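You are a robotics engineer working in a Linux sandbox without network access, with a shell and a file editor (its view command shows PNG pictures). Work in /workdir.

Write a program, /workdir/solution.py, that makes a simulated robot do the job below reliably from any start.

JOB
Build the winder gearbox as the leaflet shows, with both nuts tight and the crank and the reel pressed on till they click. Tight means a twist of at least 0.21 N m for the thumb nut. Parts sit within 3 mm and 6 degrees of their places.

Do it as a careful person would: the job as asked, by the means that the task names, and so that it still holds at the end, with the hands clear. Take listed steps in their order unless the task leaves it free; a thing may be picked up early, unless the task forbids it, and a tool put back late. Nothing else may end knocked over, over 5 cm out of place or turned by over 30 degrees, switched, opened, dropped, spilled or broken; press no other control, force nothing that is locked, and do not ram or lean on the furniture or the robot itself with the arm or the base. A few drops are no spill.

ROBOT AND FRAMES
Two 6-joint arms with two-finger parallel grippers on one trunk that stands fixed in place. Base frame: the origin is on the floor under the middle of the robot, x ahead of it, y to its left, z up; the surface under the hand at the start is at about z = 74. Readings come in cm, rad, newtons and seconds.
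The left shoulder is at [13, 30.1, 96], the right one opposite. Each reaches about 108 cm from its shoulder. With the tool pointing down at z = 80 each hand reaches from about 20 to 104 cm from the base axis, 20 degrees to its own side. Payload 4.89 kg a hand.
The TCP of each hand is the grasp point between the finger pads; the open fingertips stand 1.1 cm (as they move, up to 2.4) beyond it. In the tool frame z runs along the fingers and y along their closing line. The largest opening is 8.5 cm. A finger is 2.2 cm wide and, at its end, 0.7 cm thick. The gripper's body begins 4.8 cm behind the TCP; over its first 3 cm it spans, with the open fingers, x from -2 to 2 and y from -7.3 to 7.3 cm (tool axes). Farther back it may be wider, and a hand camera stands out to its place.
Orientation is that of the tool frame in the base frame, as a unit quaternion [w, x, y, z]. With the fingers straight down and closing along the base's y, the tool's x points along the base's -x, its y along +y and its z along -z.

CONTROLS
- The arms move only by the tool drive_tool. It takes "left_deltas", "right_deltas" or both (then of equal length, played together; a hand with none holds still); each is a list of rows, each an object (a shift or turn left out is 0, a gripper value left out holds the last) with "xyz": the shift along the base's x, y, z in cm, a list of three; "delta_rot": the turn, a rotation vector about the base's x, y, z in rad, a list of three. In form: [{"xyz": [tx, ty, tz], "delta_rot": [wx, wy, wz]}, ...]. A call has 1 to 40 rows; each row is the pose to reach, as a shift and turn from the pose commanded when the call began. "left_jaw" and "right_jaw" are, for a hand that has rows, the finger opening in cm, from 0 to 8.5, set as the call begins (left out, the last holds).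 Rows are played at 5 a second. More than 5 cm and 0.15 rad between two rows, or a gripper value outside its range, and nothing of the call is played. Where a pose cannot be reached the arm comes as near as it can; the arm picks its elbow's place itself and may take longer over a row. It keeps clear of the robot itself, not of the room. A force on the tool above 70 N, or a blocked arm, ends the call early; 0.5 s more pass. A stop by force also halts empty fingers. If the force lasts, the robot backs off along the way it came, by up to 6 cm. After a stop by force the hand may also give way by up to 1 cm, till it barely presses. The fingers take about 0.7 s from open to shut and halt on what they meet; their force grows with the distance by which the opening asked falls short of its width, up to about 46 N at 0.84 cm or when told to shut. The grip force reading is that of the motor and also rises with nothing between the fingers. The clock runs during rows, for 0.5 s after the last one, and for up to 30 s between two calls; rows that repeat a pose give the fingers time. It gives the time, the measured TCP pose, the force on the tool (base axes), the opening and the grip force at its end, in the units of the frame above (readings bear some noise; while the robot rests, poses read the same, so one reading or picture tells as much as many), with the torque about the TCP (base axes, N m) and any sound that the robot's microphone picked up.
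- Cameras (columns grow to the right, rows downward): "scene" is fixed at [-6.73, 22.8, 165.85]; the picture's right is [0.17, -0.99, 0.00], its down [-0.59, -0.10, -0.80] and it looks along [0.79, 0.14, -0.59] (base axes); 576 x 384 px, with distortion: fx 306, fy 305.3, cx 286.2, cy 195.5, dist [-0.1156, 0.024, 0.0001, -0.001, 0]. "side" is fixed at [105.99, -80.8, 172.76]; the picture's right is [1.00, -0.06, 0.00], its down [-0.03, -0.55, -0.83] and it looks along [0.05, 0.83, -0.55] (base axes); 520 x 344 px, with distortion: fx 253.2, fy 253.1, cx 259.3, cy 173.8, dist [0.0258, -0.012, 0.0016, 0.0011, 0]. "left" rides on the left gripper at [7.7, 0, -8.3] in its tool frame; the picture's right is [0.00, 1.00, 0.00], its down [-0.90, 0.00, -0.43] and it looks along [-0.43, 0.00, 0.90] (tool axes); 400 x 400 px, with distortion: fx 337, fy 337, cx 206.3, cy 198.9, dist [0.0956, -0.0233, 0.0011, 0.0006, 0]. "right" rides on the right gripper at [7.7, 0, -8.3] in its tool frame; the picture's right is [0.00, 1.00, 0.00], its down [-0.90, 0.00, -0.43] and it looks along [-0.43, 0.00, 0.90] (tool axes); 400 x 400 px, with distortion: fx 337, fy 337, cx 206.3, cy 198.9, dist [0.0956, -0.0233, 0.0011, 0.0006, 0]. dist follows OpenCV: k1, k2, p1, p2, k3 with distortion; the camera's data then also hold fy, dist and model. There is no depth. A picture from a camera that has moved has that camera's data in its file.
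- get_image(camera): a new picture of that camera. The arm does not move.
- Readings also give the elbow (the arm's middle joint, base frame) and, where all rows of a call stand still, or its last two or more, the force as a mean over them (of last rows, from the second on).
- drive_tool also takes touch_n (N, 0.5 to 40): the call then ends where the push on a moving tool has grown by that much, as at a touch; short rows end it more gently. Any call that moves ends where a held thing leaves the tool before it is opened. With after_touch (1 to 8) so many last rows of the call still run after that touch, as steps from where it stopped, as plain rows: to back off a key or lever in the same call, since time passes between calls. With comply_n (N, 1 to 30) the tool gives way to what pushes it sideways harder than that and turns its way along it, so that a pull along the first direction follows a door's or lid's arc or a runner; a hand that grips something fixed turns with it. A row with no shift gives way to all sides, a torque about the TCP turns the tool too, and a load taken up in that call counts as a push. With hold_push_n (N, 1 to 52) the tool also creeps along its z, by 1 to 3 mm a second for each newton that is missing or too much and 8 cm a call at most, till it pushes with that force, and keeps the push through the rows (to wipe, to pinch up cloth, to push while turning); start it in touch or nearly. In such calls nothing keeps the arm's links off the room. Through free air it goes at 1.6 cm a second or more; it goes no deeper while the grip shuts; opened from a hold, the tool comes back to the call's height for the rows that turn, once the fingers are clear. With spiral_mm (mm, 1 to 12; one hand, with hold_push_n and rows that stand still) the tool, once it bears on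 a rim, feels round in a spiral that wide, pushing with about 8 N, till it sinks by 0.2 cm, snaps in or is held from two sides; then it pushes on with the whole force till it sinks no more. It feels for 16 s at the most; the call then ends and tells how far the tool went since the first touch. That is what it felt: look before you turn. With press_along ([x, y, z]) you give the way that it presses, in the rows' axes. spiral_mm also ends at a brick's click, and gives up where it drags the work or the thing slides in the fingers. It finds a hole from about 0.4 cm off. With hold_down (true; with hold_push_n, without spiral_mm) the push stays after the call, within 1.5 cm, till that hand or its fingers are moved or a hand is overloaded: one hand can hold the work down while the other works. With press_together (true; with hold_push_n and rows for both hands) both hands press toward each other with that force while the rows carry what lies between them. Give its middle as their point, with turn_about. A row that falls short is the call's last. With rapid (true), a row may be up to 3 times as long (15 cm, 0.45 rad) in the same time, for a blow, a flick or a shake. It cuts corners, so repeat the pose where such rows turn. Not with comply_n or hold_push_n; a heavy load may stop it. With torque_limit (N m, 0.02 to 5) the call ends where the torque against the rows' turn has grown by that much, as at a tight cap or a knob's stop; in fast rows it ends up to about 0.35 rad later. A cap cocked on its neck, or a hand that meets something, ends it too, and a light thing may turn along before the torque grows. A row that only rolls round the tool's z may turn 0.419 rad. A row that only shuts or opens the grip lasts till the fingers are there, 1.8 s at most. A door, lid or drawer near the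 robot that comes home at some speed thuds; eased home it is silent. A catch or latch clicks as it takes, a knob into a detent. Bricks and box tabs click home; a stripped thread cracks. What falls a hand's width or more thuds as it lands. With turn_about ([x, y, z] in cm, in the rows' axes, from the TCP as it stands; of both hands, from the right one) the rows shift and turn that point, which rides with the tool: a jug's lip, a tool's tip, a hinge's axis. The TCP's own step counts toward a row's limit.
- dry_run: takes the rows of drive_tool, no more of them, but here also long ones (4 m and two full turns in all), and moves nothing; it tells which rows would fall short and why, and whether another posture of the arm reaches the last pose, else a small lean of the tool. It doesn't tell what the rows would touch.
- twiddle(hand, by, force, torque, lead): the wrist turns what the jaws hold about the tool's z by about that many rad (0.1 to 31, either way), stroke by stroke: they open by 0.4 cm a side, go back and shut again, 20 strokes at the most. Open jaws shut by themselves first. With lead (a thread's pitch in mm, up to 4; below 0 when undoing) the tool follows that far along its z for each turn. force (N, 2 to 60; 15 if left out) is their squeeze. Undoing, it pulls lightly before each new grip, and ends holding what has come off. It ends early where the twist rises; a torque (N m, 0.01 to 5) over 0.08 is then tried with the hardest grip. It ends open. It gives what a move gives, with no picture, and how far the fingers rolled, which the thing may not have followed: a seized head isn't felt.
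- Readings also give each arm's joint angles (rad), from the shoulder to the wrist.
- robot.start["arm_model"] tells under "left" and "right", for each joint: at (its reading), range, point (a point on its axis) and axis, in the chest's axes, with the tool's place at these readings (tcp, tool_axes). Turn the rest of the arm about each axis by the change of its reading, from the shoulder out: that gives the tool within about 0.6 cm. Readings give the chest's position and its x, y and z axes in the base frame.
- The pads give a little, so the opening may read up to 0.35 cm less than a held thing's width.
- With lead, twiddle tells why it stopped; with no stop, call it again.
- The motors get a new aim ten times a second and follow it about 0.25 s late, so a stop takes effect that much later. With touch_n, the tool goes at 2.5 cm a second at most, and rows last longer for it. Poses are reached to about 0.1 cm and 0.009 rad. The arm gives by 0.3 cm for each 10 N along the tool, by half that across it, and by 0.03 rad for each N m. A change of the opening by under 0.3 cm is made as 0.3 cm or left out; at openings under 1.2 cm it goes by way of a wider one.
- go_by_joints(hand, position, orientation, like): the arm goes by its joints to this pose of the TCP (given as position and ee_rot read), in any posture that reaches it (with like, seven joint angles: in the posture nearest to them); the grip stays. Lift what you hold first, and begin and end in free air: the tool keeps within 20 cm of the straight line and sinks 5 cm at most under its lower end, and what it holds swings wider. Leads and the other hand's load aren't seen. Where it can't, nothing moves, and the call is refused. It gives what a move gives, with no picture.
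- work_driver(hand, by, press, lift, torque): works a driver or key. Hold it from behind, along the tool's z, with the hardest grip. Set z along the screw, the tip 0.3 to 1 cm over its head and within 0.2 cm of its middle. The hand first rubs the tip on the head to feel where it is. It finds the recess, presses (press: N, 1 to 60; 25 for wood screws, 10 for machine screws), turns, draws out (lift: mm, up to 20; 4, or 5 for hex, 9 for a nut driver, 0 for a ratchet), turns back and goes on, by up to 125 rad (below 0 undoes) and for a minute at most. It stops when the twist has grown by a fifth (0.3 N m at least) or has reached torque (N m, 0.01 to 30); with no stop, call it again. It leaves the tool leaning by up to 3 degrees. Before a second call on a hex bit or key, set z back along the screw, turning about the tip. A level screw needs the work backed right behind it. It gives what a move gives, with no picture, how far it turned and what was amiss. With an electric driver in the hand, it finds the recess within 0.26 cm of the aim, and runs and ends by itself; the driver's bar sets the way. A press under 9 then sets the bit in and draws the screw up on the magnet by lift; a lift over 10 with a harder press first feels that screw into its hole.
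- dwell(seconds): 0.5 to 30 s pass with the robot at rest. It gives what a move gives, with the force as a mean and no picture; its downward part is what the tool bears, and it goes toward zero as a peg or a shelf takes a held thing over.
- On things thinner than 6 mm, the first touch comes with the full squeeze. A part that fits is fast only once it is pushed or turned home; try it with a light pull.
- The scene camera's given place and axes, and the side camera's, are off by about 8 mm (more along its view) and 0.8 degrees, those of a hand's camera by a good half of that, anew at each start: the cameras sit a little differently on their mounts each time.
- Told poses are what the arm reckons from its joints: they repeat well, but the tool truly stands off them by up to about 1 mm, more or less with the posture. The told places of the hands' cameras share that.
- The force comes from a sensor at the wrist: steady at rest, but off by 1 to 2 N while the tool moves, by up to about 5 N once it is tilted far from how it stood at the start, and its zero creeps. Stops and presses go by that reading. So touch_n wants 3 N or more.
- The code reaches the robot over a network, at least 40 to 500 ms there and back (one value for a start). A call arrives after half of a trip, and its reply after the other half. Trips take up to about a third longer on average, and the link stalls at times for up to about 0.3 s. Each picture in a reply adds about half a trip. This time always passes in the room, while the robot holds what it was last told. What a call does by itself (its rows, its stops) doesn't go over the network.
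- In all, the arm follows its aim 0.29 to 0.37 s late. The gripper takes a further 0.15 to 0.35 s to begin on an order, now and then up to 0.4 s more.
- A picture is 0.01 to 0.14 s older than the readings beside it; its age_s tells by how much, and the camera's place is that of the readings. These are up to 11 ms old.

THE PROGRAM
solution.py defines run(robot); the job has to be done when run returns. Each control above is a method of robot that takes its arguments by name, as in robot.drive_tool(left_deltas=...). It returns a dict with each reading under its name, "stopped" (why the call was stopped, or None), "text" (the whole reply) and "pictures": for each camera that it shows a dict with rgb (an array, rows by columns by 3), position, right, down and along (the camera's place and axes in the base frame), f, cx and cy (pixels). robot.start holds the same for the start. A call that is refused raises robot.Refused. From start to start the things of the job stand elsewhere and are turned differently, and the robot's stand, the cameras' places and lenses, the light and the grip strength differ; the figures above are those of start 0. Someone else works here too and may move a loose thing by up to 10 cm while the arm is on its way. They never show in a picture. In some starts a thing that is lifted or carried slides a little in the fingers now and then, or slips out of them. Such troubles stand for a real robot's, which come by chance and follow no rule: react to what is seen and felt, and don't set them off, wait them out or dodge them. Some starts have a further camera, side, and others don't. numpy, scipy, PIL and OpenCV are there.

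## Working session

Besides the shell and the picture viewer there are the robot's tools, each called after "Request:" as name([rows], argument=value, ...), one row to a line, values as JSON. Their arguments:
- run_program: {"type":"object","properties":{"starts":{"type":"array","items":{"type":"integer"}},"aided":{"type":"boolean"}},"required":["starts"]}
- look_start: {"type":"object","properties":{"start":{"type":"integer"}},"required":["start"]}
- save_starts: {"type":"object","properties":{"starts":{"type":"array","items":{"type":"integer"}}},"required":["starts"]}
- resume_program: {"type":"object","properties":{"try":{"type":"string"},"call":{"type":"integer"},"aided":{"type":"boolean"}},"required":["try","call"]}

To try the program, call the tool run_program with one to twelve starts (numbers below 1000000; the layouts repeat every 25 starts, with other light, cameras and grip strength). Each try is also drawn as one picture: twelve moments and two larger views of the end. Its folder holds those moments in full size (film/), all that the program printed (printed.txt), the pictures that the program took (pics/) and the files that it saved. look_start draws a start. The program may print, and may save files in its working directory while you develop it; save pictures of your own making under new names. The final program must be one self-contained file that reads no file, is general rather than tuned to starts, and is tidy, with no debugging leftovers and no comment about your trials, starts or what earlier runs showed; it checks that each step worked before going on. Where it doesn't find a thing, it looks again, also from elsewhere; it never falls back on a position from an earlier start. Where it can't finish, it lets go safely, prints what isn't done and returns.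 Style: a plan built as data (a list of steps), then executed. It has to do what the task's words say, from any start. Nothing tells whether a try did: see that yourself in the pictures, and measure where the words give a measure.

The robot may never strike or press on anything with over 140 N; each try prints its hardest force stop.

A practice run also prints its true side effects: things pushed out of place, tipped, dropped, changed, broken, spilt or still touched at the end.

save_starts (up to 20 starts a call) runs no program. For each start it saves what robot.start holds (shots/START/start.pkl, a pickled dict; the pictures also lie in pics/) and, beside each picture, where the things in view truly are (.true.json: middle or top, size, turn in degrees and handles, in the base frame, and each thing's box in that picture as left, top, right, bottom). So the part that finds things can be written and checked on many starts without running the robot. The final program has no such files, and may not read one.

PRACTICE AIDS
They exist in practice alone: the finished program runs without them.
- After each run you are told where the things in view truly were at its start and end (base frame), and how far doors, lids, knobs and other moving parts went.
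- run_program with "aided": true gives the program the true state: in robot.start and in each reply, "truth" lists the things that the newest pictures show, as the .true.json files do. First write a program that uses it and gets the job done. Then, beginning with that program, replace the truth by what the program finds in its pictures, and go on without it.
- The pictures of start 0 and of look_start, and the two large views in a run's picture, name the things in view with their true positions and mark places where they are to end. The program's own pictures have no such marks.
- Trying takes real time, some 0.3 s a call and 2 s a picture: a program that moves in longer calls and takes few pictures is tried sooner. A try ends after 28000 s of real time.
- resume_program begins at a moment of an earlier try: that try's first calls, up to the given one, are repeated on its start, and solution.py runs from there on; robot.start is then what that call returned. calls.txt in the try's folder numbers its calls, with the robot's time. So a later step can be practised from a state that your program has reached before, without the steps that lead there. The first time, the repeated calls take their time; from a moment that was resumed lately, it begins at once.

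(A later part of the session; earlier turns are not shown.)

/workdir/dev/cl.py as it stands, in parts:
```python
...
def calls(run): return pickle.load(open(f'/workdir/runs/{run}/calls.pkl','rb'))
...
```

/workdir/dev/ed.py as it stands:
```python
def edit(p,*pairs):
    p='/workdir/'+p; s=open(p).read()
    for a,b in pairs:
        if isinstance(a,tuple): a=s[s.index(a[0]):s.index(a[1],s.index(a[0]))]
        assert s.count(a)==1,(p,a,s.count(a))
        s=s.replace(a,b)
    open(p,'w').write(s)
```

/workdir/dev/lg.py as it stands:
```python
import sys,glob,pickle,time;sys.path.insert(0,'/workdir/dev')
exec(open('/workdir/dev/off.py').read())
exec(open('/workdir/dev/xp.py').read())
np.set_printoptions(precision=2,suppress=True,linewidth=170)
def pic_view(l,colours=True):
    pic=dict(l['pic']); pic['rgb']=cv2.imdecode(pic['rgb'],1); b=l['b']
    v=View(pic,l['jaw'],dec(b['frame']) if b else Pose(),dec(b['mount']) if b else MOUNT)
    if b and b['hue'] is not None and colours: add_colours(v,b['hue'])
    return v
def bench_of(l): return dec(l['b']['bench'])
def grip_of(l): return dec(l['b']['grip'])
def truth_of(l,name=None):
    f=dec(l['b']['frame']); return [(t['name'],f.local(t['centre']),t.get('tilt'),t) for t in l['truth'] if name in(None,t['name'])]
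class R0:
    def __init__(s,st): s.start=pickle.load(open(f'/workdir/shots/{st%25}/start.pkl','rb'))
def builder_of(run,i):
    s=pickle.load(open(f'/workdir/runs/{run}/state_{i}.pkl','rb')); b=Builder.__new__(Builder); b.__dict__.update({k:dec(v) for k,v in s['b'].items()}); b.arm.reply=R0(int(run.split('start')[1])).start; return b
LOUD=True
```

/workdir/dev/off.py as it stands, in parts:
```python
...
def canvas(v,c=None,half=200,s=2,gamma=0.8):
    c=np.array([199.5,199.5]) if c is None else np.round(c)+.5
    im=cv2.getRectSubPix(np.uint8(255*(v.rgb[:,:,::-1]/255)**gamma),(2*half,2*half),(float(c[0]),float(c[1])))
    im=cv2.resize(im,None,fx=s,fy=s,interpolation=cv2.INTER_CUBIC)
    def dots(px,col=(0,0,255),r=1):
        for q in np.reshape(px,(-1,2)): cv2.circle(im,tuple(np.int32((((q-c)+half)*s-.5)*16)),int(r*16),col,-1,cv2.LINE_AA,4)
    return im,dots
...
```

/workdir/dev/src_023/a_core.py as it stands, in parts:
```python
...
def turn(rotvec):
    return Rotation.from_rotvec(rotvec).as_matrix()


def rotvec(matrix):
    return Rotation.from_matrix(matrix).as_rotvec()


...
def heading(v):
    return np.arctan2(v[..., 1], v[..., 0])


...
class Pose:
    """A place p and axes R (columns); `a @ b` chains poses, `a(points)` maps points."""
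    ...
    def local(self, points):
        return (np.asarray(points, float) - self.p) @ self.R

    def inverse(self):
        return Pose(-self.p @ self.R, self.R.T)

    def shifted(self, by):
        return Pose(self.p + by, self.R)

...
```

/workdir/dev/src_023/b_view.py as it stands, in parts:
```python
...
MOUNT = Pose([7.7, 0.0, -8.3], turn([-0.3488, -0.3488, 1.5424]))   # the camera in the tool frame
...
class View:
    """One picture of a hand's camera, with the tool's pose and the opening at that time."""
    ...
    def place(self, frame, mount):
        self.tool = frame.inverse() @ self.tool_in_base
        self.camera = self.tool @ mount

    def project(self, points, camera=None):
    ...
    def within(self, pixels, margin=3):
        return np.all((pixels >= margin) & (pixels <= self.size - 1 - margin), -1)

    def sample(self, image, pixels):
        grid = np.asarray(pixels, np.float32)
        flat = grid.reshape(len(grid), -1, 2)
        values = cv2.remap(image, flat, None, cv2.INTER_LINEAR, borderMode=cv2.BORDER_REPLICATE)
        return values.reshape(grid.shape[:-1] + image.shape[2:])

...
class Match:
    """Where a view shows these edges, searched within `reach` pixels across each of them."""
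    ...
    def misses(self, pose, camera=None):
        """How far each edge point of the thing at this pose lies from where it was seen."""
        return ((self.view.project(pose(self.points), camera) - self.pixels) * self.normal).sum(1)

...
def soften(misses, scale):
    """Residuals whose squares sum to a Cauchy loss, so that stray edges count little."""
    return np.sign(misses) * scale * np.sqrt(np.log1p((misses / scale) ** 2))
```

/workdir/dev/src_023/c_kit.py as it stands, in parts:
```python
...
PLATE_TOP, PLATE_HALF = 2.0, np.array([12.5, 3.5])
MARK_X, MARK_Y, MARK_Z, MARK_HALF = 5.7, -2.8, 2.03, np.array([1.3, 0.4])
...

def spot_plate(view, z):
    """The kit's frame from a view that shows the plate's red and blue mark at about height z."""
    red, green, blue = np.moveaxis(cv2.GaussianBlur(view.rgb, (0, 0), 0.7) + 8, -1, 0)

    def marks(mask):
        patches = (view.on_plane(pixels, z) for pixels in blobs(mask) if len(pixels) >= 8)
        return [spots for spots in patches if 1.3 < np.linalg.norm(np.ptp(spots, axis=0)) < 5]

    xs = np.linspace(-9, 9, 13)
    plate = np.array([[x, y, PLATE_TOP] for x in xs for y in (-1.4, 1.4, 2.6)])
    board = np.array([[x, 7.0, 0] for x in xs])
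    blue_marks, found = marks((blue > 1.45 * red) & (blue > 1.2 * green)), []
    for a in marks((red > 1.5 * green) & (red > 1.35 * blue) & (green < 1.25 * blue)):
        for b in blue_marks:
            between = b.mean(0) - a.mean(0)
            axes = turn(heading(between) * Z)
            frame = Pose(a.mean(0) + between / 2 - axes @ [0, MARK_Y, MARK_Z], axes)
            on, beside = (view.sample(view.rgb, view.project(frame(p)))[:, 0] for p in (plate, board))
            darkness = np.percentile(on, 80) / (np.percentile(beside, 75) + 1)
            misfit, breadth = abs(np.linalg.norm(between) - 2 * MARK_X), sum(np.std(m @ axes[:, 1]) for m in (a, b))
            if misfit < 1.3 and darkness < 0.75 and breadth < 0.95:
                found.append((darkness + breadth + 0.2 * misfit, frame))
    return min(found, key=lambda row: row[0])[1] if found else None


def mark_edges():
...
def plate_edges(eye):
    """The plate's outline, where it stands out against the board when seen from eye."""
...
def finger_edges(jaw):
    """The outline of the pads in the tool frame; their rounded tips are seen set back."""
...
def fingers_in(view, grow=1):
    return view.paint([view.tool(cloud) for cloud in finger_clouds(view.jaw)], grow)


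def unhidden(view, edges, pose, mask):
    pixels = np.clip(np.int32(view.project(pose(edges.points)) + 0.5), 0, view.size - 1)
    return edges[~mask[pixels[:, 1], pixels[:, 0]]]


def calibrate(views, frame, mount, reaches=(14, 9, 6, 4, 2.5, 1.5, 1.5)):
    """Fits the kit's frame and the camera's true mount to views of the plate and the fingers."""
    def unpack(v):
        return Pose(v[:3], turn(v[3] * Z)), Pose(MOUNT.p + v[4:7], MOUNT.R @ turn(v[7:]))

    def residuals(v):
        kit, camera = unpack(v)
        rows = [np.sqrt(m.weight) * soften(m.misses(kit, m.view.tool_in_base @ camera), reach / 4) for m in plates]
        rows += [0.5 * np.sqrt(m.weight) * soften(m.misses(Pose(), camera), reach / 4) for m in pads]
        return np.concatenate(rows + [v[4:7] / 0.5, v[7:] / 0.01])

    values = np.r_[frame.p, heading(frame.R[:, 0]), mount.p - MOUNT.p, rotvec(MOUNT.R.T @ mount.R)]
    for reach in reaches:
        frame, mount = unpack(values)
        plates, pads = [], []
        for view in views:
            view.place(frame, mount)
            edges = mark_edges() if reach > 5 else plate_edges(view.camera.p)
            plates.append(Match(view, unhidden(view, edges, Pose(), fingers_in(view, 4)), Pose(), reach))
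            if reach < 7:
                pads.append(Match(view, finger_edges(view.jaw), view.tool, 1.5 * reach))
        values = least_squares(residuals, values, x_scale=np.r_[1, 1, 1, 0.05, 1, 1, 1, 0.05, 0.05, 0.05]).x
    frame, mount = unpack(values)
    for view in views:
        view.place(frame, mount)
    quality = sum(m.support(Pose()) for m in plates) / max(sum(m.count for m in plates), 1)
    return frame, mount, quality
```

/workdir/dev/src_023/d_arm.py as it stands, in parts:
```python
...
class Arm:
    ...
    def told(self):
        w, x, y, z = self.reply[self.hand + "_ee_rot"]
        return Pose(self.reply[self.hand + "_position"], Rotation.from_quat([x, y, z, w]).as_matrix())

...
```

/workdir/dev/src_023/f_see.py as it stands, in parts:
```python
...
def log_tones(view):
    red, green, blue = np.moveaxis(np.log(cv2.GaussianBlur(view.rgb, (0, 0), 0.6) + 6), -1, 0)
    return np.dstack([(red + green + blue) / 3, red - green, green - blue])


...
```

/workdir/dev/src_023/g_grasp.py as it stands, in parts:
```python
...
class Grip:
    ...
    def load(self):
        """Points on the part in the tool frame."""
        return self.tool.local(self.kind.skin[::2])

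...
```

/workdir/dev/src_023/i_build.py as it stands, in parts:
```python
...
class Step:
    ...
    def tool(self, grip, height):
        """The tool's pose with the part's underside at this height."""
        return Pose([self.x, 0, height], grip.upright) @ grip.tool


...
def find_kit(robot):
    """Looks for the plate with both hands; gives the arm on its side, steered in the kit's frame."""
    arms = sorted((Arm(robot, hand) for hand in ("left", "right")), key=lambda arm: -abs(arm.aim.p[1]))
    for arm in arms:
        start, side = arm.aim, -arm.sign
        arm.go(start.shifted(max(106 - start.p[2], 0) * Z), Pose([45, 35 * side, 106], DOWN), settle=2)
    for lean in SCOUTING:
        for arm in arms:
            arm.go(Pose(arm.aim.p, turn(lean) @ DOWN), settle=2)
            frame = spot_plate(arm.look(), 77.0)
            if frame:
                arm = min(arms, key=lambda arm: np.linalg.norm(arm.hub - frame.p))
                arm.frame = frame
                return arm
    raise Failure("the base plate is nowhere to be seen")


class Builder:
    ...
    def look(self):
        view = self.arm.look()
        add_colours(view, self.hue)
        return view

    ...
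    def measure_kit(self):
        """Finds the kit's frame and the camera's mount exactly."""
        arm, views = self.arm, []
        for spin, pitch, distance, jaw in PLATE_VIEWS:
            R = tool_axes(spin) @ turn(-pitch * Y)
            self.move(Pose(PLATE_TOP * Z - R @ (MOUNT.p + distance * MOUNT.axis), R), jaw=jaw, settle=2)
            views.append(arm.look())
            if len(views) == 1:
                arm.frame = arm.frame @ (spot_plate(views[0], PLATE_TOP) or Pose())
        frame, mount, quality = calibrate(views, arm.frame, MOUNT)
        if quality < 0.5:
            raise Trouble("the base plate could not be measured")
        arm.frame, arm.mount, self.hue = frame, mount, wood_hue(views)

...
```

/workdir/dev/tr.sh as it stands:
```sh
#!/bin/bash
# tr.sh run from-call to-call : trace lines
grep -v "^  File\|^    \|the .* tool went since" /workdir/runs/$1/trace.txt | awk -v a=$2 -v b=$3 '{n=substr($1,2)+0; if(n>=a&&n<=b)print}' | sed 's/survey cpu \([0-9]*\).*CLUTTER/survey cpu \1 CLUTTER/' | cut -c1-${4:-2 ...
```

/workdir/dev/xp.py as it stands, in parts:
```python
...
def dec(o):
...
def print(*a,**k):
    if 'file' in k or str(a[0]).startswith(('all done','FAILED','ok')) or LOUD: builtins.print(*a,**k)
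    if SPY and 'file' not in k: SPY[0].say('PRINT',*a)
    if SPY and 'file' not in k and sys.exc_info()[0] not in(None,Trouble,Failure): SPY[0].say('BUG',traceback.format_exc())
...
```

View /tmp/a.png

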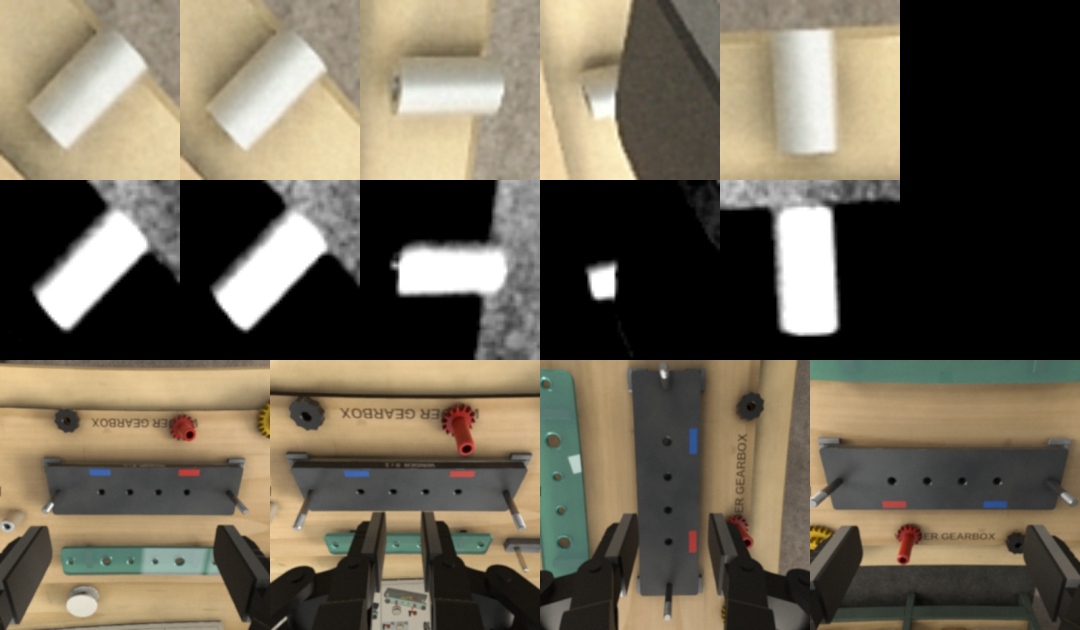

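```bash
cd /workdir; cat > dev/t_cal3.py <<'E'
exec(open('/workdir/dev/lg.py').read())
def cal(run,k=0):
    L=load(run); S=[l for l in L if 'measure' in l['name']][4*k:4*k+4]; V=[pic_view(l,False) for l in S]; f0=dec(S[1]['b']['frame'])
    f,m,q=calibrate(V,f0,MOUNT); T=[t for l in L for t in l['truth'] if t['name']=='gearbox base']
    return V,f,m,q,(f.local(T[0]['centre'])-[0,0,3.6] if T else None)
if __name__=='__main__' and len(sys.argv)<2:
  for k in range(5):
    V,f,m,q,e=cal('027_start207',k); print(k,round(q,2),e,m.p-MOUNT.p,rotvec(MOUNT.R.T@m.R)*57,V[0].dist)
  V,f,m,q,e=cal('027_start207',0); ims=[]
  for v in V:
    im,d=canvas(v,None,200,1); d(v.project(plate_edges(v.camera.p).points),(0,255,0),.7); d(v.project(v.tool(finger_edges(v.jaw).points)),(255,0,255),.7); ims.append(im[60:340])
  cv2.imwrite('/tmp/a.png',np.vstack([np.hstack(ims[:2]),np.hstack(ims[2:])]))
else:
  o=[]
  for run in sorted(glob.glob('/workdir/runs/018_*')+glob.glob('/workdir/runs/02[127]_*')):
    try: V,f,m,q,e=cal(run.split('/')[-1]); o.append(f"{run.split('start')[1]}:{q:.2f}"+(f"/{np.hypot(*e[:2]):.2f}/{e[2]:.2f}" if e is not None else ''))
    except Exception as x: pass
  print(*o)
E
python3 dev/t_cal3.py; python3 dev/t_cal3.py all
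```

```text
0 0.36 None [ 0.91  0.13 -0.33] [0.39 0.96 0.26] [ 0.1  -0.02  0.    0.    0.  ]
1 0.35 None [ 1.16  0.5  -0.24] [0.87 0.26 0.06] [ 0.1  -0.02  0.    0.    0.  ]
2 0.35 None [ 1.19  0.3  -0.23] [0.83 0.63 0.21] [ 0.1  -0.02  0.    0.    0.  ]
3 0.38 None [ 0.89  0.27 -0.28] [ 0.46 -0.39 -0.1 ] [ 0.1  -0.02  0.    0.    0.  ]
4 0.67 None [-0.39  0.26 -0.1 ] [-1.06  0.39  0.24] [ 0.1  -0.02  0.    0.    0.  ]
1:0.91/0.05/0.02 10:0.83/0.03/-0.01 12:0.91/0.14/-0.06 15:0.85/0.04/0.01 18:0.91/0.13/-0.01 19:0.86/0.15/-0.11 2:0.88/0.10/0.03 21:0.88/0.03/-0.00 22:0.89/0.12/-0.05 3:0.90/0.07/0.02 5:0.90 8:0.92/0.03/-0.04 100:0.86/0.09/-0.03 104:0.91/0.13/-0.02 106:0.83 107:0.19/2.63/-0.14 109:0.91/0.02/0.03 111:0.87/0.16/0.06 113:0.83/0.11/-0.05 114:0.90/0.17/-0.06 116:0.88/0.08/-0.04 117:0.87/0.08/-0.04 120:0.90/0.08/-0.08 124:0.86 125:0.58 128:0.87 131:0.90 134:0.92/0.15/-0.09 137:0.84 143:0.91/0.05/-0.04 147:0.87/0.13/-0.01 200:0.92/0.05/-0.01 204:0.89/0.09/-0.13 206:0.84/0.05/0.04 207:0.36 209:0.89 213:0.88/0.02/-0.05 214:0.89/0.09/-0.08 217:0.91/0.04/-0.05 220:0.88/0.04/-0.05 223:0.84/0.08/-0.08 224:0.89 241:0.92/0.17/-0.04
```

View /tmp/a.png

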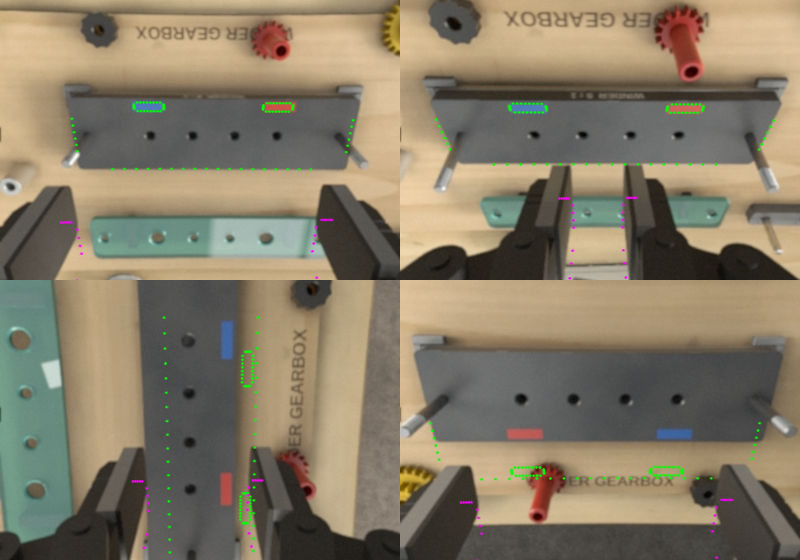

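```bash
cd /workdir; python3 - <<'E'
exec(open('dev/ed.py').read())
edit('src/c_kit.py',
('''def spot_plate(view, z):
    """The kit's frame from a view that shows the plate's red and blue mark at about height z."""
''','''def kit_frame(red_mark, blue_mark):
    axes = turn(heading(blue_mark - red_mark) * Z)
    return Pose((red_mark + blue_mark) / 2 - axes @ [0, MARK_Y, MARK_Z], axes)


def spot_marks(view, z):
    """The middles of the plate's red and blue mark, if the view shows them at about height z."""
'''),
(("            between = b.mean(0) - a.mean(0)\n","            on, beside"),"""            frame = kit_frame(a.mean(0), b.mean(0))
"""),
("""            misfit, breadth = abs(np.linalg.norm(between) - 2 * MARK_X), sum(np.std(m @ axes[:, 1]) for m in (a, b))
""","""            misfit = abs(np.linalg.norm(b.mean(0) - a.mean(0)) - 2 * MARK_X)
            breadth = sum(np.std(mark @ frame.R[:, 1]) for mark in (a, b))
"""),
("0.2 * misfit, frame))","0.2 * misfit, (a.mean(0), b.mean(0))))"),
(("def calibrate(","    def unpack"),'''def calibrate(views, frame, mount):
    """Fits the kit's frame and the camera's true mount to views of the plate: to its marks, then to its edges."""
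'''),
(("    def residuals(v):","    frame, mount = unpack(values)\n    for view in views:\n        view.place(frame, mount)\n    quality"),'''    def residuals(v):
        kit, camera = unpack(v)
        rows = [0.3 * soften(view.project(kit(middles), view.tool_in_base @ camera) - pixels, 6).ravel()
                for view, pixels in sightings]
        rows += [np.sqrt(m.weight) * soften(m.misses(kit, m.view.tool_in_base @ camera), reach / 4) for m in plates]
        rows += [0.5 * np.sqrt(m.weight) * soften(m.misses(Pose(), camera), reach / 4) for m in pads]
        return np.concatenate(rows + [v[4:7] / 0.5, v[7:] / 0.01])

    def fitted():
        return least_squares(residuals, values, x_scale=np.r_[1, 1, 1, 0.05, 1, 1, 1, 0.05, 0.05, 0.05]).x

    middles, sightings, plates, pads = [[x, MARK_Y, MARK_Z] for x in (-MARK_X, MARK_X)], [], [], []
    for view in views:
        view.place(frame, mount)
        marks = spot_marks(view, PLATE_TOP)
        sightings += [(view, view.project(marks))] if marks else []
    values = np.r_[frame.p, heading(frame.R[:, 0]), mount.p - MOUNT.p, rotvec(MOUNT.R.T @ mount.R)]
    values = fitted()
    for reach in (9, 6, 4, 2.5, 1.5, 1.5):
        frame, mount = unpack(values)
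        sightings, plates, pads = [], [], []
        for view in views:
            view.place(frame, mount)
            edges = mark_edges() if reach > 5 else plate_edges(view.camera.p)
            plates.append(Match(view, unhidden(view, edges, Pose(), fingers_in(view, 4)), Pose(), reach))
            if reach < 7:
                pads.append(Match(view, finger_edges(view.jaw), view.tool, 1.5 * reach))
        values = fitted()
'''))
edit('src/i_build.py',
("""            frame = spot_plate(arm.look(), 77.0)
            if frame:
                arm = min(arms, key=lambda arm: np.linalg.norm(arm.hub - frame.p))
                arm.frame = frame
""","""            marks = spot_marks(arm.look(), 77.0)
            if marks:
                arm = min(arms, key=lambda arm: np.linalg.norm(arm.hub - marks[0]))
                arm.frame = kit_frame(*marks)
"""),
("""            if len(views) == 1:
                arm.frame = arm.frame @ (spot_plate(views[0], PLATE_TOP) or Pose())
""",""),
("if quality < 0.5:","if quality < 0.65:"))
E
cat > dev/t_cal3.py <<'E'
exec(open('/workdir/dev/lg.py').read())
rng=np.random.default_rng(0); o=[]; M0=MOUNT
for run in sorted(glob.glob('/workdir/runs/018_*')+glob.glob('/workdir/runs/02[127]_*')):
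    try: L=load(run.split('/')[-1])
    except Exception: continue
    S=[l for l in L if 'measure' in l['name']][:4]
    if not S: continue
    V=[pic_view(l,False) for l in S]; f0=dec(S[0]['b']['frame']); f,m,q=calibrate(V,f0,MOUNT); T=[t for l in L for t in l['truth'] if t['name']=='gearbox base']
    n=sum(spot_marks(v,PLATE_TOP) is not None for v in V); bad=0
    for k in range(2):
        f2,m2,q2=calibrate(V,f0.shifted(rng.normal(0,.6,3)),Pose(m.p+rng.normal(0,.6,3),m.R@turn(rng.normal(0,.012,3)))); bad+=np.linalg.norm(m2.p-m.p)>.08
    o.append(f"{run.split('start')[1]}:{q:.2f}n{n}"+(f"/{np.hypot(*f.local(T[0]['centre'])[:2]):.2f}" if T else '')+'!'*bad)
print(*o)
E
python3 dev/t_cal3.py
python3 - <<'E'
exec(open('/workdir/dev/lg.py').read())
# wood against plate: hue offsets, and table edge
o=[];e=[]
for run in sorted(glob.glob('/workdir/runs/018_*')+glob.glob('/workdir/runs/02[127]_*')):
    try: L=load(run.split('/')[-1])
    except Exception: continue
    S=[l for l in L if 'measure' in l['name']][-4:]; s=[l for l in L if 'survey' in l['name']]
    if not s: continue
    V=[pic_view(l,False) for l in S]; [v.place(dec(s[0]['b']['frame']),dec(s[0]['b']['mount'])) for v in V]
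    sp=np.array([[x,y,2] for x in range(-9,10) for y in(-1.5,1.5,2.5)]); P=np.median(np.vstack([v.sample(log_tones(v),v.project(sp))[v.within(v.project(sp))&(v.project(sp)[:,1]<250)] for v in V]),0)
    h=s[0]['b']['hue']; o.append(np.r_[h-P[1:],h])
    v=pic_view(s[3]); ys=np.arange(-10.5,-25,-.25); w=np.median([v.sample(v.colours['wood'],v.project(np.array([[x,y,-1] for y in ys]))) for x in(-14,-11,-8,-5)],0); e.append(ys[np.argmax(w<.4)])
o=np.array(o); print(o.mean(0),o.std(0),o.min(0),o.max(0)); print(e)
E
```

```text
1:0.91n4/0.05 10:0.83n4/0.02 12:0.91n4/0.14 15:0.85n4/0.04 18:0.91n4/0.13 19:0.87n4/0.15 2:0.88n4/0.10 21:0.88n4/0.03 22:0.89n4/0.12 3:0.90n4/0.07 5:0.90n4 8:0.92n4/0.03 100:0.86n4/0.09 104:0.91n4/0.13 106:0.83n4 107:0.81n4/0.16 109:0.91n4/0.02 111:0.87n4/0.16 113:0.83n4/0.11 114:0.90n4/0.17 116:0.88n4/0.08 117:0.87n4/0.08 120:0.90n4/0.08 124:0.86n4 125:0.83n4 128:0.87n4 131:0.90n4 134:0.92n4/0.15 137:0.84n4 143:0.91n4/0.05 147:0.88n4/0.13 200:0.92n4/0.05 204:0.89n4/0.09 206:0.84n4/0.05 207:0.70n4 209:0.89n4 213:0.88n4/0.02 214:0.89n4/0.09 217:0.91n4/0.04 220:0.88n4/0.04 223:0.84n4/0.08 224:0.89n4 241:0.92n4/0.17
[0.16 0.26 0.14 0.24] [0.01 0.01 0.04 0.04] [0.11 0.24 0.08 0.17] [0.18 0.29 0.26 0.34]
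[np.float64(-10.5), np.float64(-10.5), np.float64(-22.75), np.float64(-10.5), np.float64(-10.5), np.float64(-10.5), np.float64(-22.75), np.float64(-10.5), np.float64(-10.5), np.float64(-10.5), np.float64(-10.5), np.float64(-10.5), np.float64(-10.5), np.float64(-10.5), np.float64(-10.5), np.float64(-10.5), np.float64(-10.5), np.float64(-10.5), np.float64(-10.5), np.float64(-10.5), np.float64(-10.5), np.float64(-15.0), np.float64(-23.25), np.float64(-10.5), np.float64(-10.5), np.float64(-10.5), np.float64(-23.5), np.float64(-23.0), np.float64(-10.5), np.float64(-10.5), np.float64(-10.5), np.float64(-11.5), np.float64(-10.5), np.float64(-10.5), np.float64(-22.75), np.float64(-10.5), np.float64(-10.5), np.float64(-10.5), np.float64(-10.5), np.float64(-10.5), np.float64(-23.25), np.float64(-10.5)]
```

```bash
cd /workdir; python3 - <<'E'
exec(open('/workdir/dev/lg.py').read())
L=load('027_start207'); A=[l for l in L if 'measure' in l['name']]
for k in range(5):
    S=A[4*k:4*k+4]; V=[pic_view(l,False) for l in S]; f,m,q=calibrate(V,dec(S[0]['b']['frame']),MOUNT); print(round(q,2),f.p,m.p-MOUNT.p,rotvec(MOUNT.R.T@m.R)*57)
for v in V:
    M=Match(v,unhidden(v,plate_edges(v.camera.p),Pose(),fingers_in(v,4)),Pose(),3); P=Match(v,finger_edges(v.jaw),v.tool,6)
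    print(M.count,len(M.points),np.percentile(np.abs(M.misses(Pose())),[50,90]),M.weight.mean().round(2),'pads',P.misses(v.tool).round(1)[::2])
b=A[-1]['b']; s=[l for l in L if 'survey' in l['name']][0]; print('used',dec(s['b']['frame']).p,dec(s['b']['mount']).p-MOUNT.p)
print({k:A[0]['pic'][k] for k in A[0]['pic'] if k not in('rgb','position','right','down','along')})
E
dev/tr.sh 027_start207 60 460 150 | grep -v "down?\|slide\|survey" | head -90
```

```text
0.7 [72.43 29.21 74.71] [-0.35  0.27 -0.1 ] [-1.22  0.39  0.17]
0.79 [72.42 29.24 74.92] [-0.78  0.22 -0.48] [-0.28  0.55  0.15]
0.8 [72.42 29.22 74.95] [-0.79  0.29 -0.52] [-0.23  0.39  0.13]
0.69 [72.44 29.22 74.71] [-0.35  0.27 -0.11] [-1.16  0.4   0.25]
0.78 [72.42 29.23 75.02] [-0.83  0.19 -0.62] [-0.15  0.55  0.22]
80 80 [0.24 0.6 ] 0.97 pads [-6.5  1.2  4.4  3.9 -4.8 -5.3  1.5 -4.9]
74 74 [0.32 0.48] 0.98 pads [ 2.2  1.9 -0.2 -0.3 -0.2 -1.5 -2.2]
94 78 [0.33 0.81] 0.91 pads [ 3.1  2.9 -1.3 -1.3 -0.  -2.1 -3.3]
81 78 [0.26 0.98] 0.94 pads [ 4.5  4.1 -4.9 -5.4  1.2]
used [72.45 29.2  74.66] [-0.39  0.26 -0.1 ]
{'f': 337.0, 'cx': 206.3, 'cy': 198.9, 'fy': 337.0, 'dist': array([ 0.1 , -0.02,  0.  ,  0.  ,  0.  ]), 'model': 'radial', 'age_s': 0.054}
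[76 t137 p29] STEP 0 fit the axle at x = -5.7 cm
[82 t178 p30]   picked w0.76 pitch0 rest0 true1 rough0 tip[-0.06 -0.08  2.7 ]
[85 t181 p31]   held truth-est [-0.08 -0.11  0.38] T1
[94 t194 p33]   look_round axle [-5.7  0.   3.3] T0 s1.00 -> axle [-21.15  13.5    2.5 ] T0 s1.00 truth-est [-0.23 -0.19  0.34] T0; axle [-25.15  13.5
[110 t220 p41]   left truth-est [-0.14 -0.13  0.34] T0
[110 t220 p41] STEP 1 fit the axle at x = -1.9 cm
[116 t261 p42]   picked w0.76 pitch1 rest0 true1 rough0 tip[-0.07 -0.05  2.67]
[119 t265 p43]   held truth-est [-0.12 -0.12  0.2 ] T1
[128 t278 p45]   look_round axle [-1.9  0.   3.3] T0 s1.00 -> axle [-25.15  13.5    2.5 ] T0 s1.00 truth-est [-0.19 -0.2   0.34] T0; axle [-29.15  13.
[144 t304 p53]   left truth-est [-0.12 -0.12  0.34] T0
[144 t304 p53] STEP 2 fit the axle at x = +1.9 cm
[150 t346 p54]   picked w0.76 pitch10 rest0 true1 rough0 tip[-0.19 -0.05  2.67]
[153 t351 p55]   held truth-est [-0.09 -0.23  0.33] T0
[159 t359 p56]   left truth-est [-0.1  -0.1   0.34] T0
[159 t359 p56] STEP 3 fit the axle at x = +5.7 cm
[166 t371 p57]   picked w0.76 pitch20 rest0 true1 rough0 tip[-0.33  0.14  2.87]
[169 t376 p58]   held truth-est [-0.1  -0.13  0.35] T1
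[175 t384 p59]   left truth-est [-0.08 -0.08  0.34] T0
[175 t384 p59] STEP 4 press down the axle at x = -5.7 cm
[178 t391 p59]   touch -0.01 F[-0.8 -0.2  1.1] w0.00 | stopped in row 10 (left hand): the
[179 t392 p59] STEP 5 press down the axle at x = -1.9 cm
[181 t397 p59]   touch -0.02 F[-0.2 -1.1  1.7] w0.00 | stopped in row 11 (left hand): the
[182 t398 p59] STEP 6 press down the axle at x = +1.9 cm
[184 t403 p59]   touch -0.01 F[-0.8 -0.1  1.1] w0.00 | stopped in row 11 (left hand): the
[185 t404 p59] STEP 7 press down the axle at x = +5.7 cm
[187 t409 p59]   touch -0.0 F[ 0.1 -0.2  1.5] w0.00 | stopped in row 11 (left hand): the
[188 t410 p59] STEP 8 fit the crank gear at x = -5.7 cm
[192 t416 p61]   inspect crank gear [-4.76 -8.03  2.52] T0 s0.75 -> crank gear [-4.45 -8.32  2.52] T0 s0.80 truth-est [-0.23  0.14  0.31] T0
[198 t425 p62]   picked w1.33 pitch0 rest0 true1 rough0 tip[0.06 0.04 2.87]
[201 t429 p63]   held truth-est [-0.45  0.08  0.33] T0
[212 t477 p64]   left truth-est [-0.14 -0.13  0.31] T0
[212 t477 p64] STEP 9 fit the short spacer at x = +1.9 cm
[217 t484 p66]   inspect short spacer [26.65  7.02  0.5 ] T0 s0.82 -> short spacer [26.74  6.53  0.5 ] T0 s0.87 truth-est [-0.15  0.19  0.34] T0
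[223 t494 p67]   picked w1.41 pitch0 rest0 true1 rough0 tip[-0.    0.    0.21]
[226 t499 p68]   held truth-est [-0.44 -0.02  0.44] T1
[233 t516 p69]   left truth-est [-0.1  -0.1   0.34] T0
[233 t516 p69] STEP 10 fit the long spacer at x = +5.7 cm
[238 t524 p71]   inspect long spacer [31.38  4.65  1.  ] T0 s0.79 -> long spacer [31.4   4.31  0.95] T4 s0.82 truth-est [-0.13  0.16  0.38] T0
[244 t534 p72]   picked w1.41 pitch0 rest0 true0 rough0 tip[-0.01  0.05  0.35]
[254 t549 p74]   inspect long spacer [28.    9.02  0.89] T0 s1.00 -> long spacer [28.11  9.01  0.98] T4 s0.83 truth-est [-0.11  0.12  0.35] T0
[260 t559 p75]   picked w1.41 pitch0 rest0 true0 rough0 tip[ 0.01 -0.07  0.36]
[270 t574 p77]   inspect long spacer [27.93  8.97  0.93] T0 s1.00 -> long spacer [27.94  8.99  0.93] T4 s0.84 truth-est [-0.15  0.07  0.4 ] T0
[277 t588 p78]   picked w1.41 pitch0 rest0 true0 rough0 tip[-0.04 -0.01  0.5 ]
[288 t607 p80]   inspect long spacer [28.03  9.02  0.91] T0 s1.00 -> long spacer [28.02  8.9   1.04] T5 s0.84 truth-est [-0.09  0.15  0.3 ] T0
[294 t619 p81]   picked w1.37 pitch0 rest0 true0 rough0 tip[0.08 0.06 0.51]
[300 t630 p81] PRINT fit the long spacer at x = +5.7 cm: the long spacer will not stand upright
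[300 t630 p81]   RECOVER [27.95  8.93  5.66] F[-0.8 -0.5  0.6] w3.15 | 
[307 t640 p83]   inspect long spacer [27.97  9.    0.73] T0 s1.00 -> long spacer [28.16  8.66  1.  ] T0 s0.83 truth-est [-0.16  0.18  0.34] T0
[313 t653 p84]   picked w1.41 pitch0 rest0 true1 rough0 tip[-0.02 -0.04  0.28]
[315 t655 p84]   ! drive_tool heard: thud stopped in row 4 (left hand): the held thing left the tool
[315 t655 p84] PRINT fit the long spacer at x = +5.7 cm: a move was cut short (stopped in row 4 (left hand): the held thing left the tool)
[315 t655 p84]   RECOVER [16.11  4.14 12.24] F[-0.9 -0.4  0.2] w0.00 | heard: thud stopped in row 4 (left hand): the held thing left the tool
[320 t663 p85]   look_round long spacer [16.13  4.08 10.51] T0 s1.00 -> long spacer [20.61  6.82  0.68] T90 s0.90 truth-est [-0.17 -0.2   0.36] T90
[324 t673 p87]   inspect long spacer [20.61  6.82  0.68] T90 s0.90 -> long spacer [20.62  6.51  0.68] T90 s0.91 truth-est [-0.18  0.11  0.36] T90
[330 t685 p88]   picked w1.37 pitch80 rest20 true0 rough0 tip[ 0.34 -0.03  1.27]
[341 t707 p90]   inspect long spacer [23.98 10.98  1.06] T20 s1.00 -> long spacer [23.22 10.65  0.95] T4 s0.85 truth-est [-0.11  0.08  0.39] T180
[347 t716 p91]   picked w1.41 pitch0 rest0 true0 rough0 tip[ 0.   -0.06  0.34]
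[357 t731 p93]   inspect long spacer [24.   11.06  0.87] T0 s1.00 -> long spacer [24.08 11.03  0.9 ] T4 s0.84 truth-est [-0.12  0.13  0.44] T180
[364 t746 p94]   picked w1.37 pitch0 rest0 true0 rough0 tip[-0.07  0.03  0.48]
[375 t766 p96]   inspect long spacer [24.01 11.03  0.94] T0 s1.00 -> long spacer [24.3  10.92  1.05] T5 s0.84 truth-est [-0.13  0.17  0.28] T180
[381 t778 p97]   picked w1.41 pitch0 rest0 true0 rough0 tip[-0.01  0.01  0.33]
[387 t788 p97] PRINT fit the long spacer at x = +5.7 cm: the long spacer will not stand upright
[387 t788 p97]   RECOVER [24.06 11.02  5.74] F[-0.   0.4  0.2] w3.23 | 
[394 t798 p99]   inspect long spacer [24.02 11.02  0.96] T0 s1.00 -> long spacer [24.03 10.92  0.97] T4 s0.84 truth-est [-0.14  0.17  0.37] T180
[400 t811 p100]   picked w1.41 pitch0 rest0 true0 rough0 tip[-0.02 -0.07  0.58]
[410 t828 p102]   inspect long spacer [24.01 10.99  0.58] T0 s1.00 -> long spacer [24.15 10.82  0.97] T4 s0.84 truth-est [-0.12  0.13  0.36] T180
[416 t841 p103]   picked w1.41 pitch0 rest0 true0 rough0 tip[0.03 0.02 0.48]
[426 t857 p105]   inspect long spacer [24.01 11.01  0.87] T0 s1.00 -> long spacer [23.96 10.86  1.  ] T0 s0.84 truth-est [-0.14  0.16  0.34] T180
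[432 t875 p106]   picked w1.41 pitch0 rest0 true1 rough0 tip[-0.02 -0.01  0.2 ]
[436 t884 p107]   held truth-est [-0.33 -0.01  0.33] T180
[443 t896 p108]   left truth-est [-0.15 -0.01  0.34] T180
[443 t896 p108] STEP 11 fit the double gear at x = -1.9 cm
[448 t904 p110]   inspect double gear [-16.11  -9.2    1.  ] T0 s0.89 -> double gear [-15.96  -9.39   1.  ] T0 s0.83 truth-est [-0.23  0.1   0.34] T0
[454 t913 p111]   picked w3.12 pitch0 rest0 true1 rough0 tip[-0.07  0.07  1.15]
[457 t917 p112]   held truth-est [-0.38  0.06  0.33] T0
```

```bash
cd /workdir; python3 - <<'E'
exec(open('dev/ed.py').read())
edit('src/c_kit.py',
("    for reach in (9, 6, 4, 2.5, 1.5, 1.5):\n","    for reach, pad_reach in ((9, 0), (5, 0), (3, 0), (2, 0), (2.5, 9), (2.5, 6), (2, 4), (1.5, 2.5), (1.5, 2.5)):\n"),
("edges = mark_edges() if reach > 5 else","edges = mark_edges() if reach > 4 else"),
("""            if reach < 7:
                pads.append(Match(view, finger_edges(view.jaw), view.tool, 1.5 * reach))
""","""            pads += [Match(view, finger_edges(view.jaw), view.tool, pad_reach)] if pad_reach else []
"""),
("soften(m.misses(Pose(), camera), reach / 4)","soften(m.misses(Pose(), camera), pad_reach / 6)"),
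("v[4:7] / 0.5, v[7:] / 0.01]","v[4:7] / 0.7, v[7:] / 0.012]"),
("to its marks, then to its edges.","to its marks, its edges and the fingers."),
("Fits the kit's frame and the camera's true mount to views of the plate: to its marks, its edges and the fingers.","Fits the kit's frame and the camera's true mount: to the plate's marks, then its edges, then the fingers too."))
E
cat > dev/t_cal4.py <<'E'
exec(open('/workdir/dev/lg.py').read())
L=load('027_start207'); A=[l for l in L if 'measure' in l['name']]
for k in range(5):
    S=A[4*k:4*k+4]; V=[pic_view(l,False) for l in S]; f,m,q=calibrate(V,dec(S[0]['b']['frame']),MOUNT); print(round(q,2),f.p,m.p-MOUNT.p,rotvec(MOUNT.R.T@m.R)*57,np.median(np.abs(np.concatenate([Match(v,finger_edges(v.jaw),v.tool,6).misses(v.tool) for v in V]))).round(2))
D=[];Q=[];E=[]
for run in sorted(glob.glob('/workdir/runs/018_*')+glob.glob('/workdir/runs/02[127]_*')):
    try: L=load(run.split('/')[-1])
    except Exception: continue
    S=[l for l in L if 'measure' in l['name']][:4]; s=[l for l in L if 'survey' in l['name']]
    if not s: continue
    V=[pic_view(l,False) for l in S]; f,m,q=calibrate(V,dec(S[0]['b']['frame']),MOUNT); d=m.p-dec(s[0]['b']['mount']).p; D.append(m.p-MOUNT.p); Q.append(q)
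    if np.linalg.norm(d)>.08: print(run[-3:],d,round(q,2))
print(np.std(D,0),np.sort(np.linalg.norm(D,axis=1))[-6:],np.sort(Q)[:5])
E
python3 dev/t_cal4.py
```

```text
0.7 [72.43 29.21 74.73] [-0.33  0.26 -0.1 ] [-1.26  0.39  0.18] 0.5
0.79 [72.42 29.25 74.93] [-0.78  0.22 -0.49] [-0.26  0.55  0.16] 1.64
0.7 [72.44 29.19 74.67] [-0.38  0.26 -0.1 ] [-1.06  0.41  0.22] 0.7
0.69 [72.44 29.22 74.72] [-0.34  0.27 -0.12] [-1.19  0.39  0.25] 0.36
0.79 [72.42 29.23 75.03] [-0.86  0.19 -0.65] [-0.08  0.57  0.23] 2.42
125 [ 0.07 -0.13  0.21] 0.82
[0.35 0.25 0.5 ] [0.92 0.96 1.03 1.03 1.4  1.41] [0.7  0.82 0.83 0.83 0.83]
```

```bash
cd /workdir; python3 - <<'E'
exec(open('/workdir/dev/lg.py').read())
D=[]
for p in sorted(glob.glob('shots/*/start.pkl'),key=lambda p:int(p.split('/')[1])):
    s=pickle.load(open(p,'rb'))
    for h in('left','right'):
        if h not in s['pictures']: print(p,'no',h); continue
        v=View(s['pictures'][h],8.5,Pose(),MOUNT); w,x,y,z=s[h+'_ee_rot']; T=Pose(s[h+'_position'],Rotation.from_quat([x,y,z,w]).as_matrix()); d=T.inverse()@v.tool_in_base
        D.append(np.r_[d.p,rotvec(d.R)*57.3])
        if np.linalg.norm(d.p)>.2 or np.linalg.norm(rotvec(d.R))>.008: print(p.split('/')[1],h,D[-1],v.focal,v.size)
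D=np.array(D); print(np.median(D,0),D.std(0))
C=pickle.load(open('runs/027_start207/calls.pkl','rb')); L=load('027_start207'); told={c[0]:c[5] for c in C}
for l in L[1:5]+L[30:33]:
    s=told[l['n']-1]; v=pic_view(l,False); w,x,y,z=s['left_ee_rot']; T=Pose(s['left_position'],Rotation.from_quat([x,y,z,w]).as_matrix()); d=T.inverse()@v.tool_in_base; print(d.p,rotvec(d.R)*57.3)
E
```

```text
3 left [-0.11 -0.04  0.19 -0.01 -0.13  0.05] [337. 337.] [400 400]
207 left [ 0.56 -0.01  0.2   0.06  0.    0.08] [337. 337.] [400 400]
216 left [-0.22 -0.05  0.36 -0.07  0.02  0.09] [337. 337.] [400 400]
[-0.02 -0.   -0.02  0.    0.01  0.01] [0.08 0.06 0.05 0.06 0.06 0.05]
[ 0.54 -0.05  0.2 ] [ 0.05 -0.11  0.08]
[ 0.49 -0.05  0.19] [ 0.02 -0.05 -0.01]
[0.58 0.02 0.2 ] [0.07 0.06 0.08]
[0.45 0.06 0.19] [-0.12  0.05  0.13]
[0.56 0.02 0.21] [0.1  0.08 0.06]
[0.55 0.02 0.21] [0.1  0.07 0.06]
[ 0.52 -0.03  0.2 ] [0.04 0.11 0.08]
```

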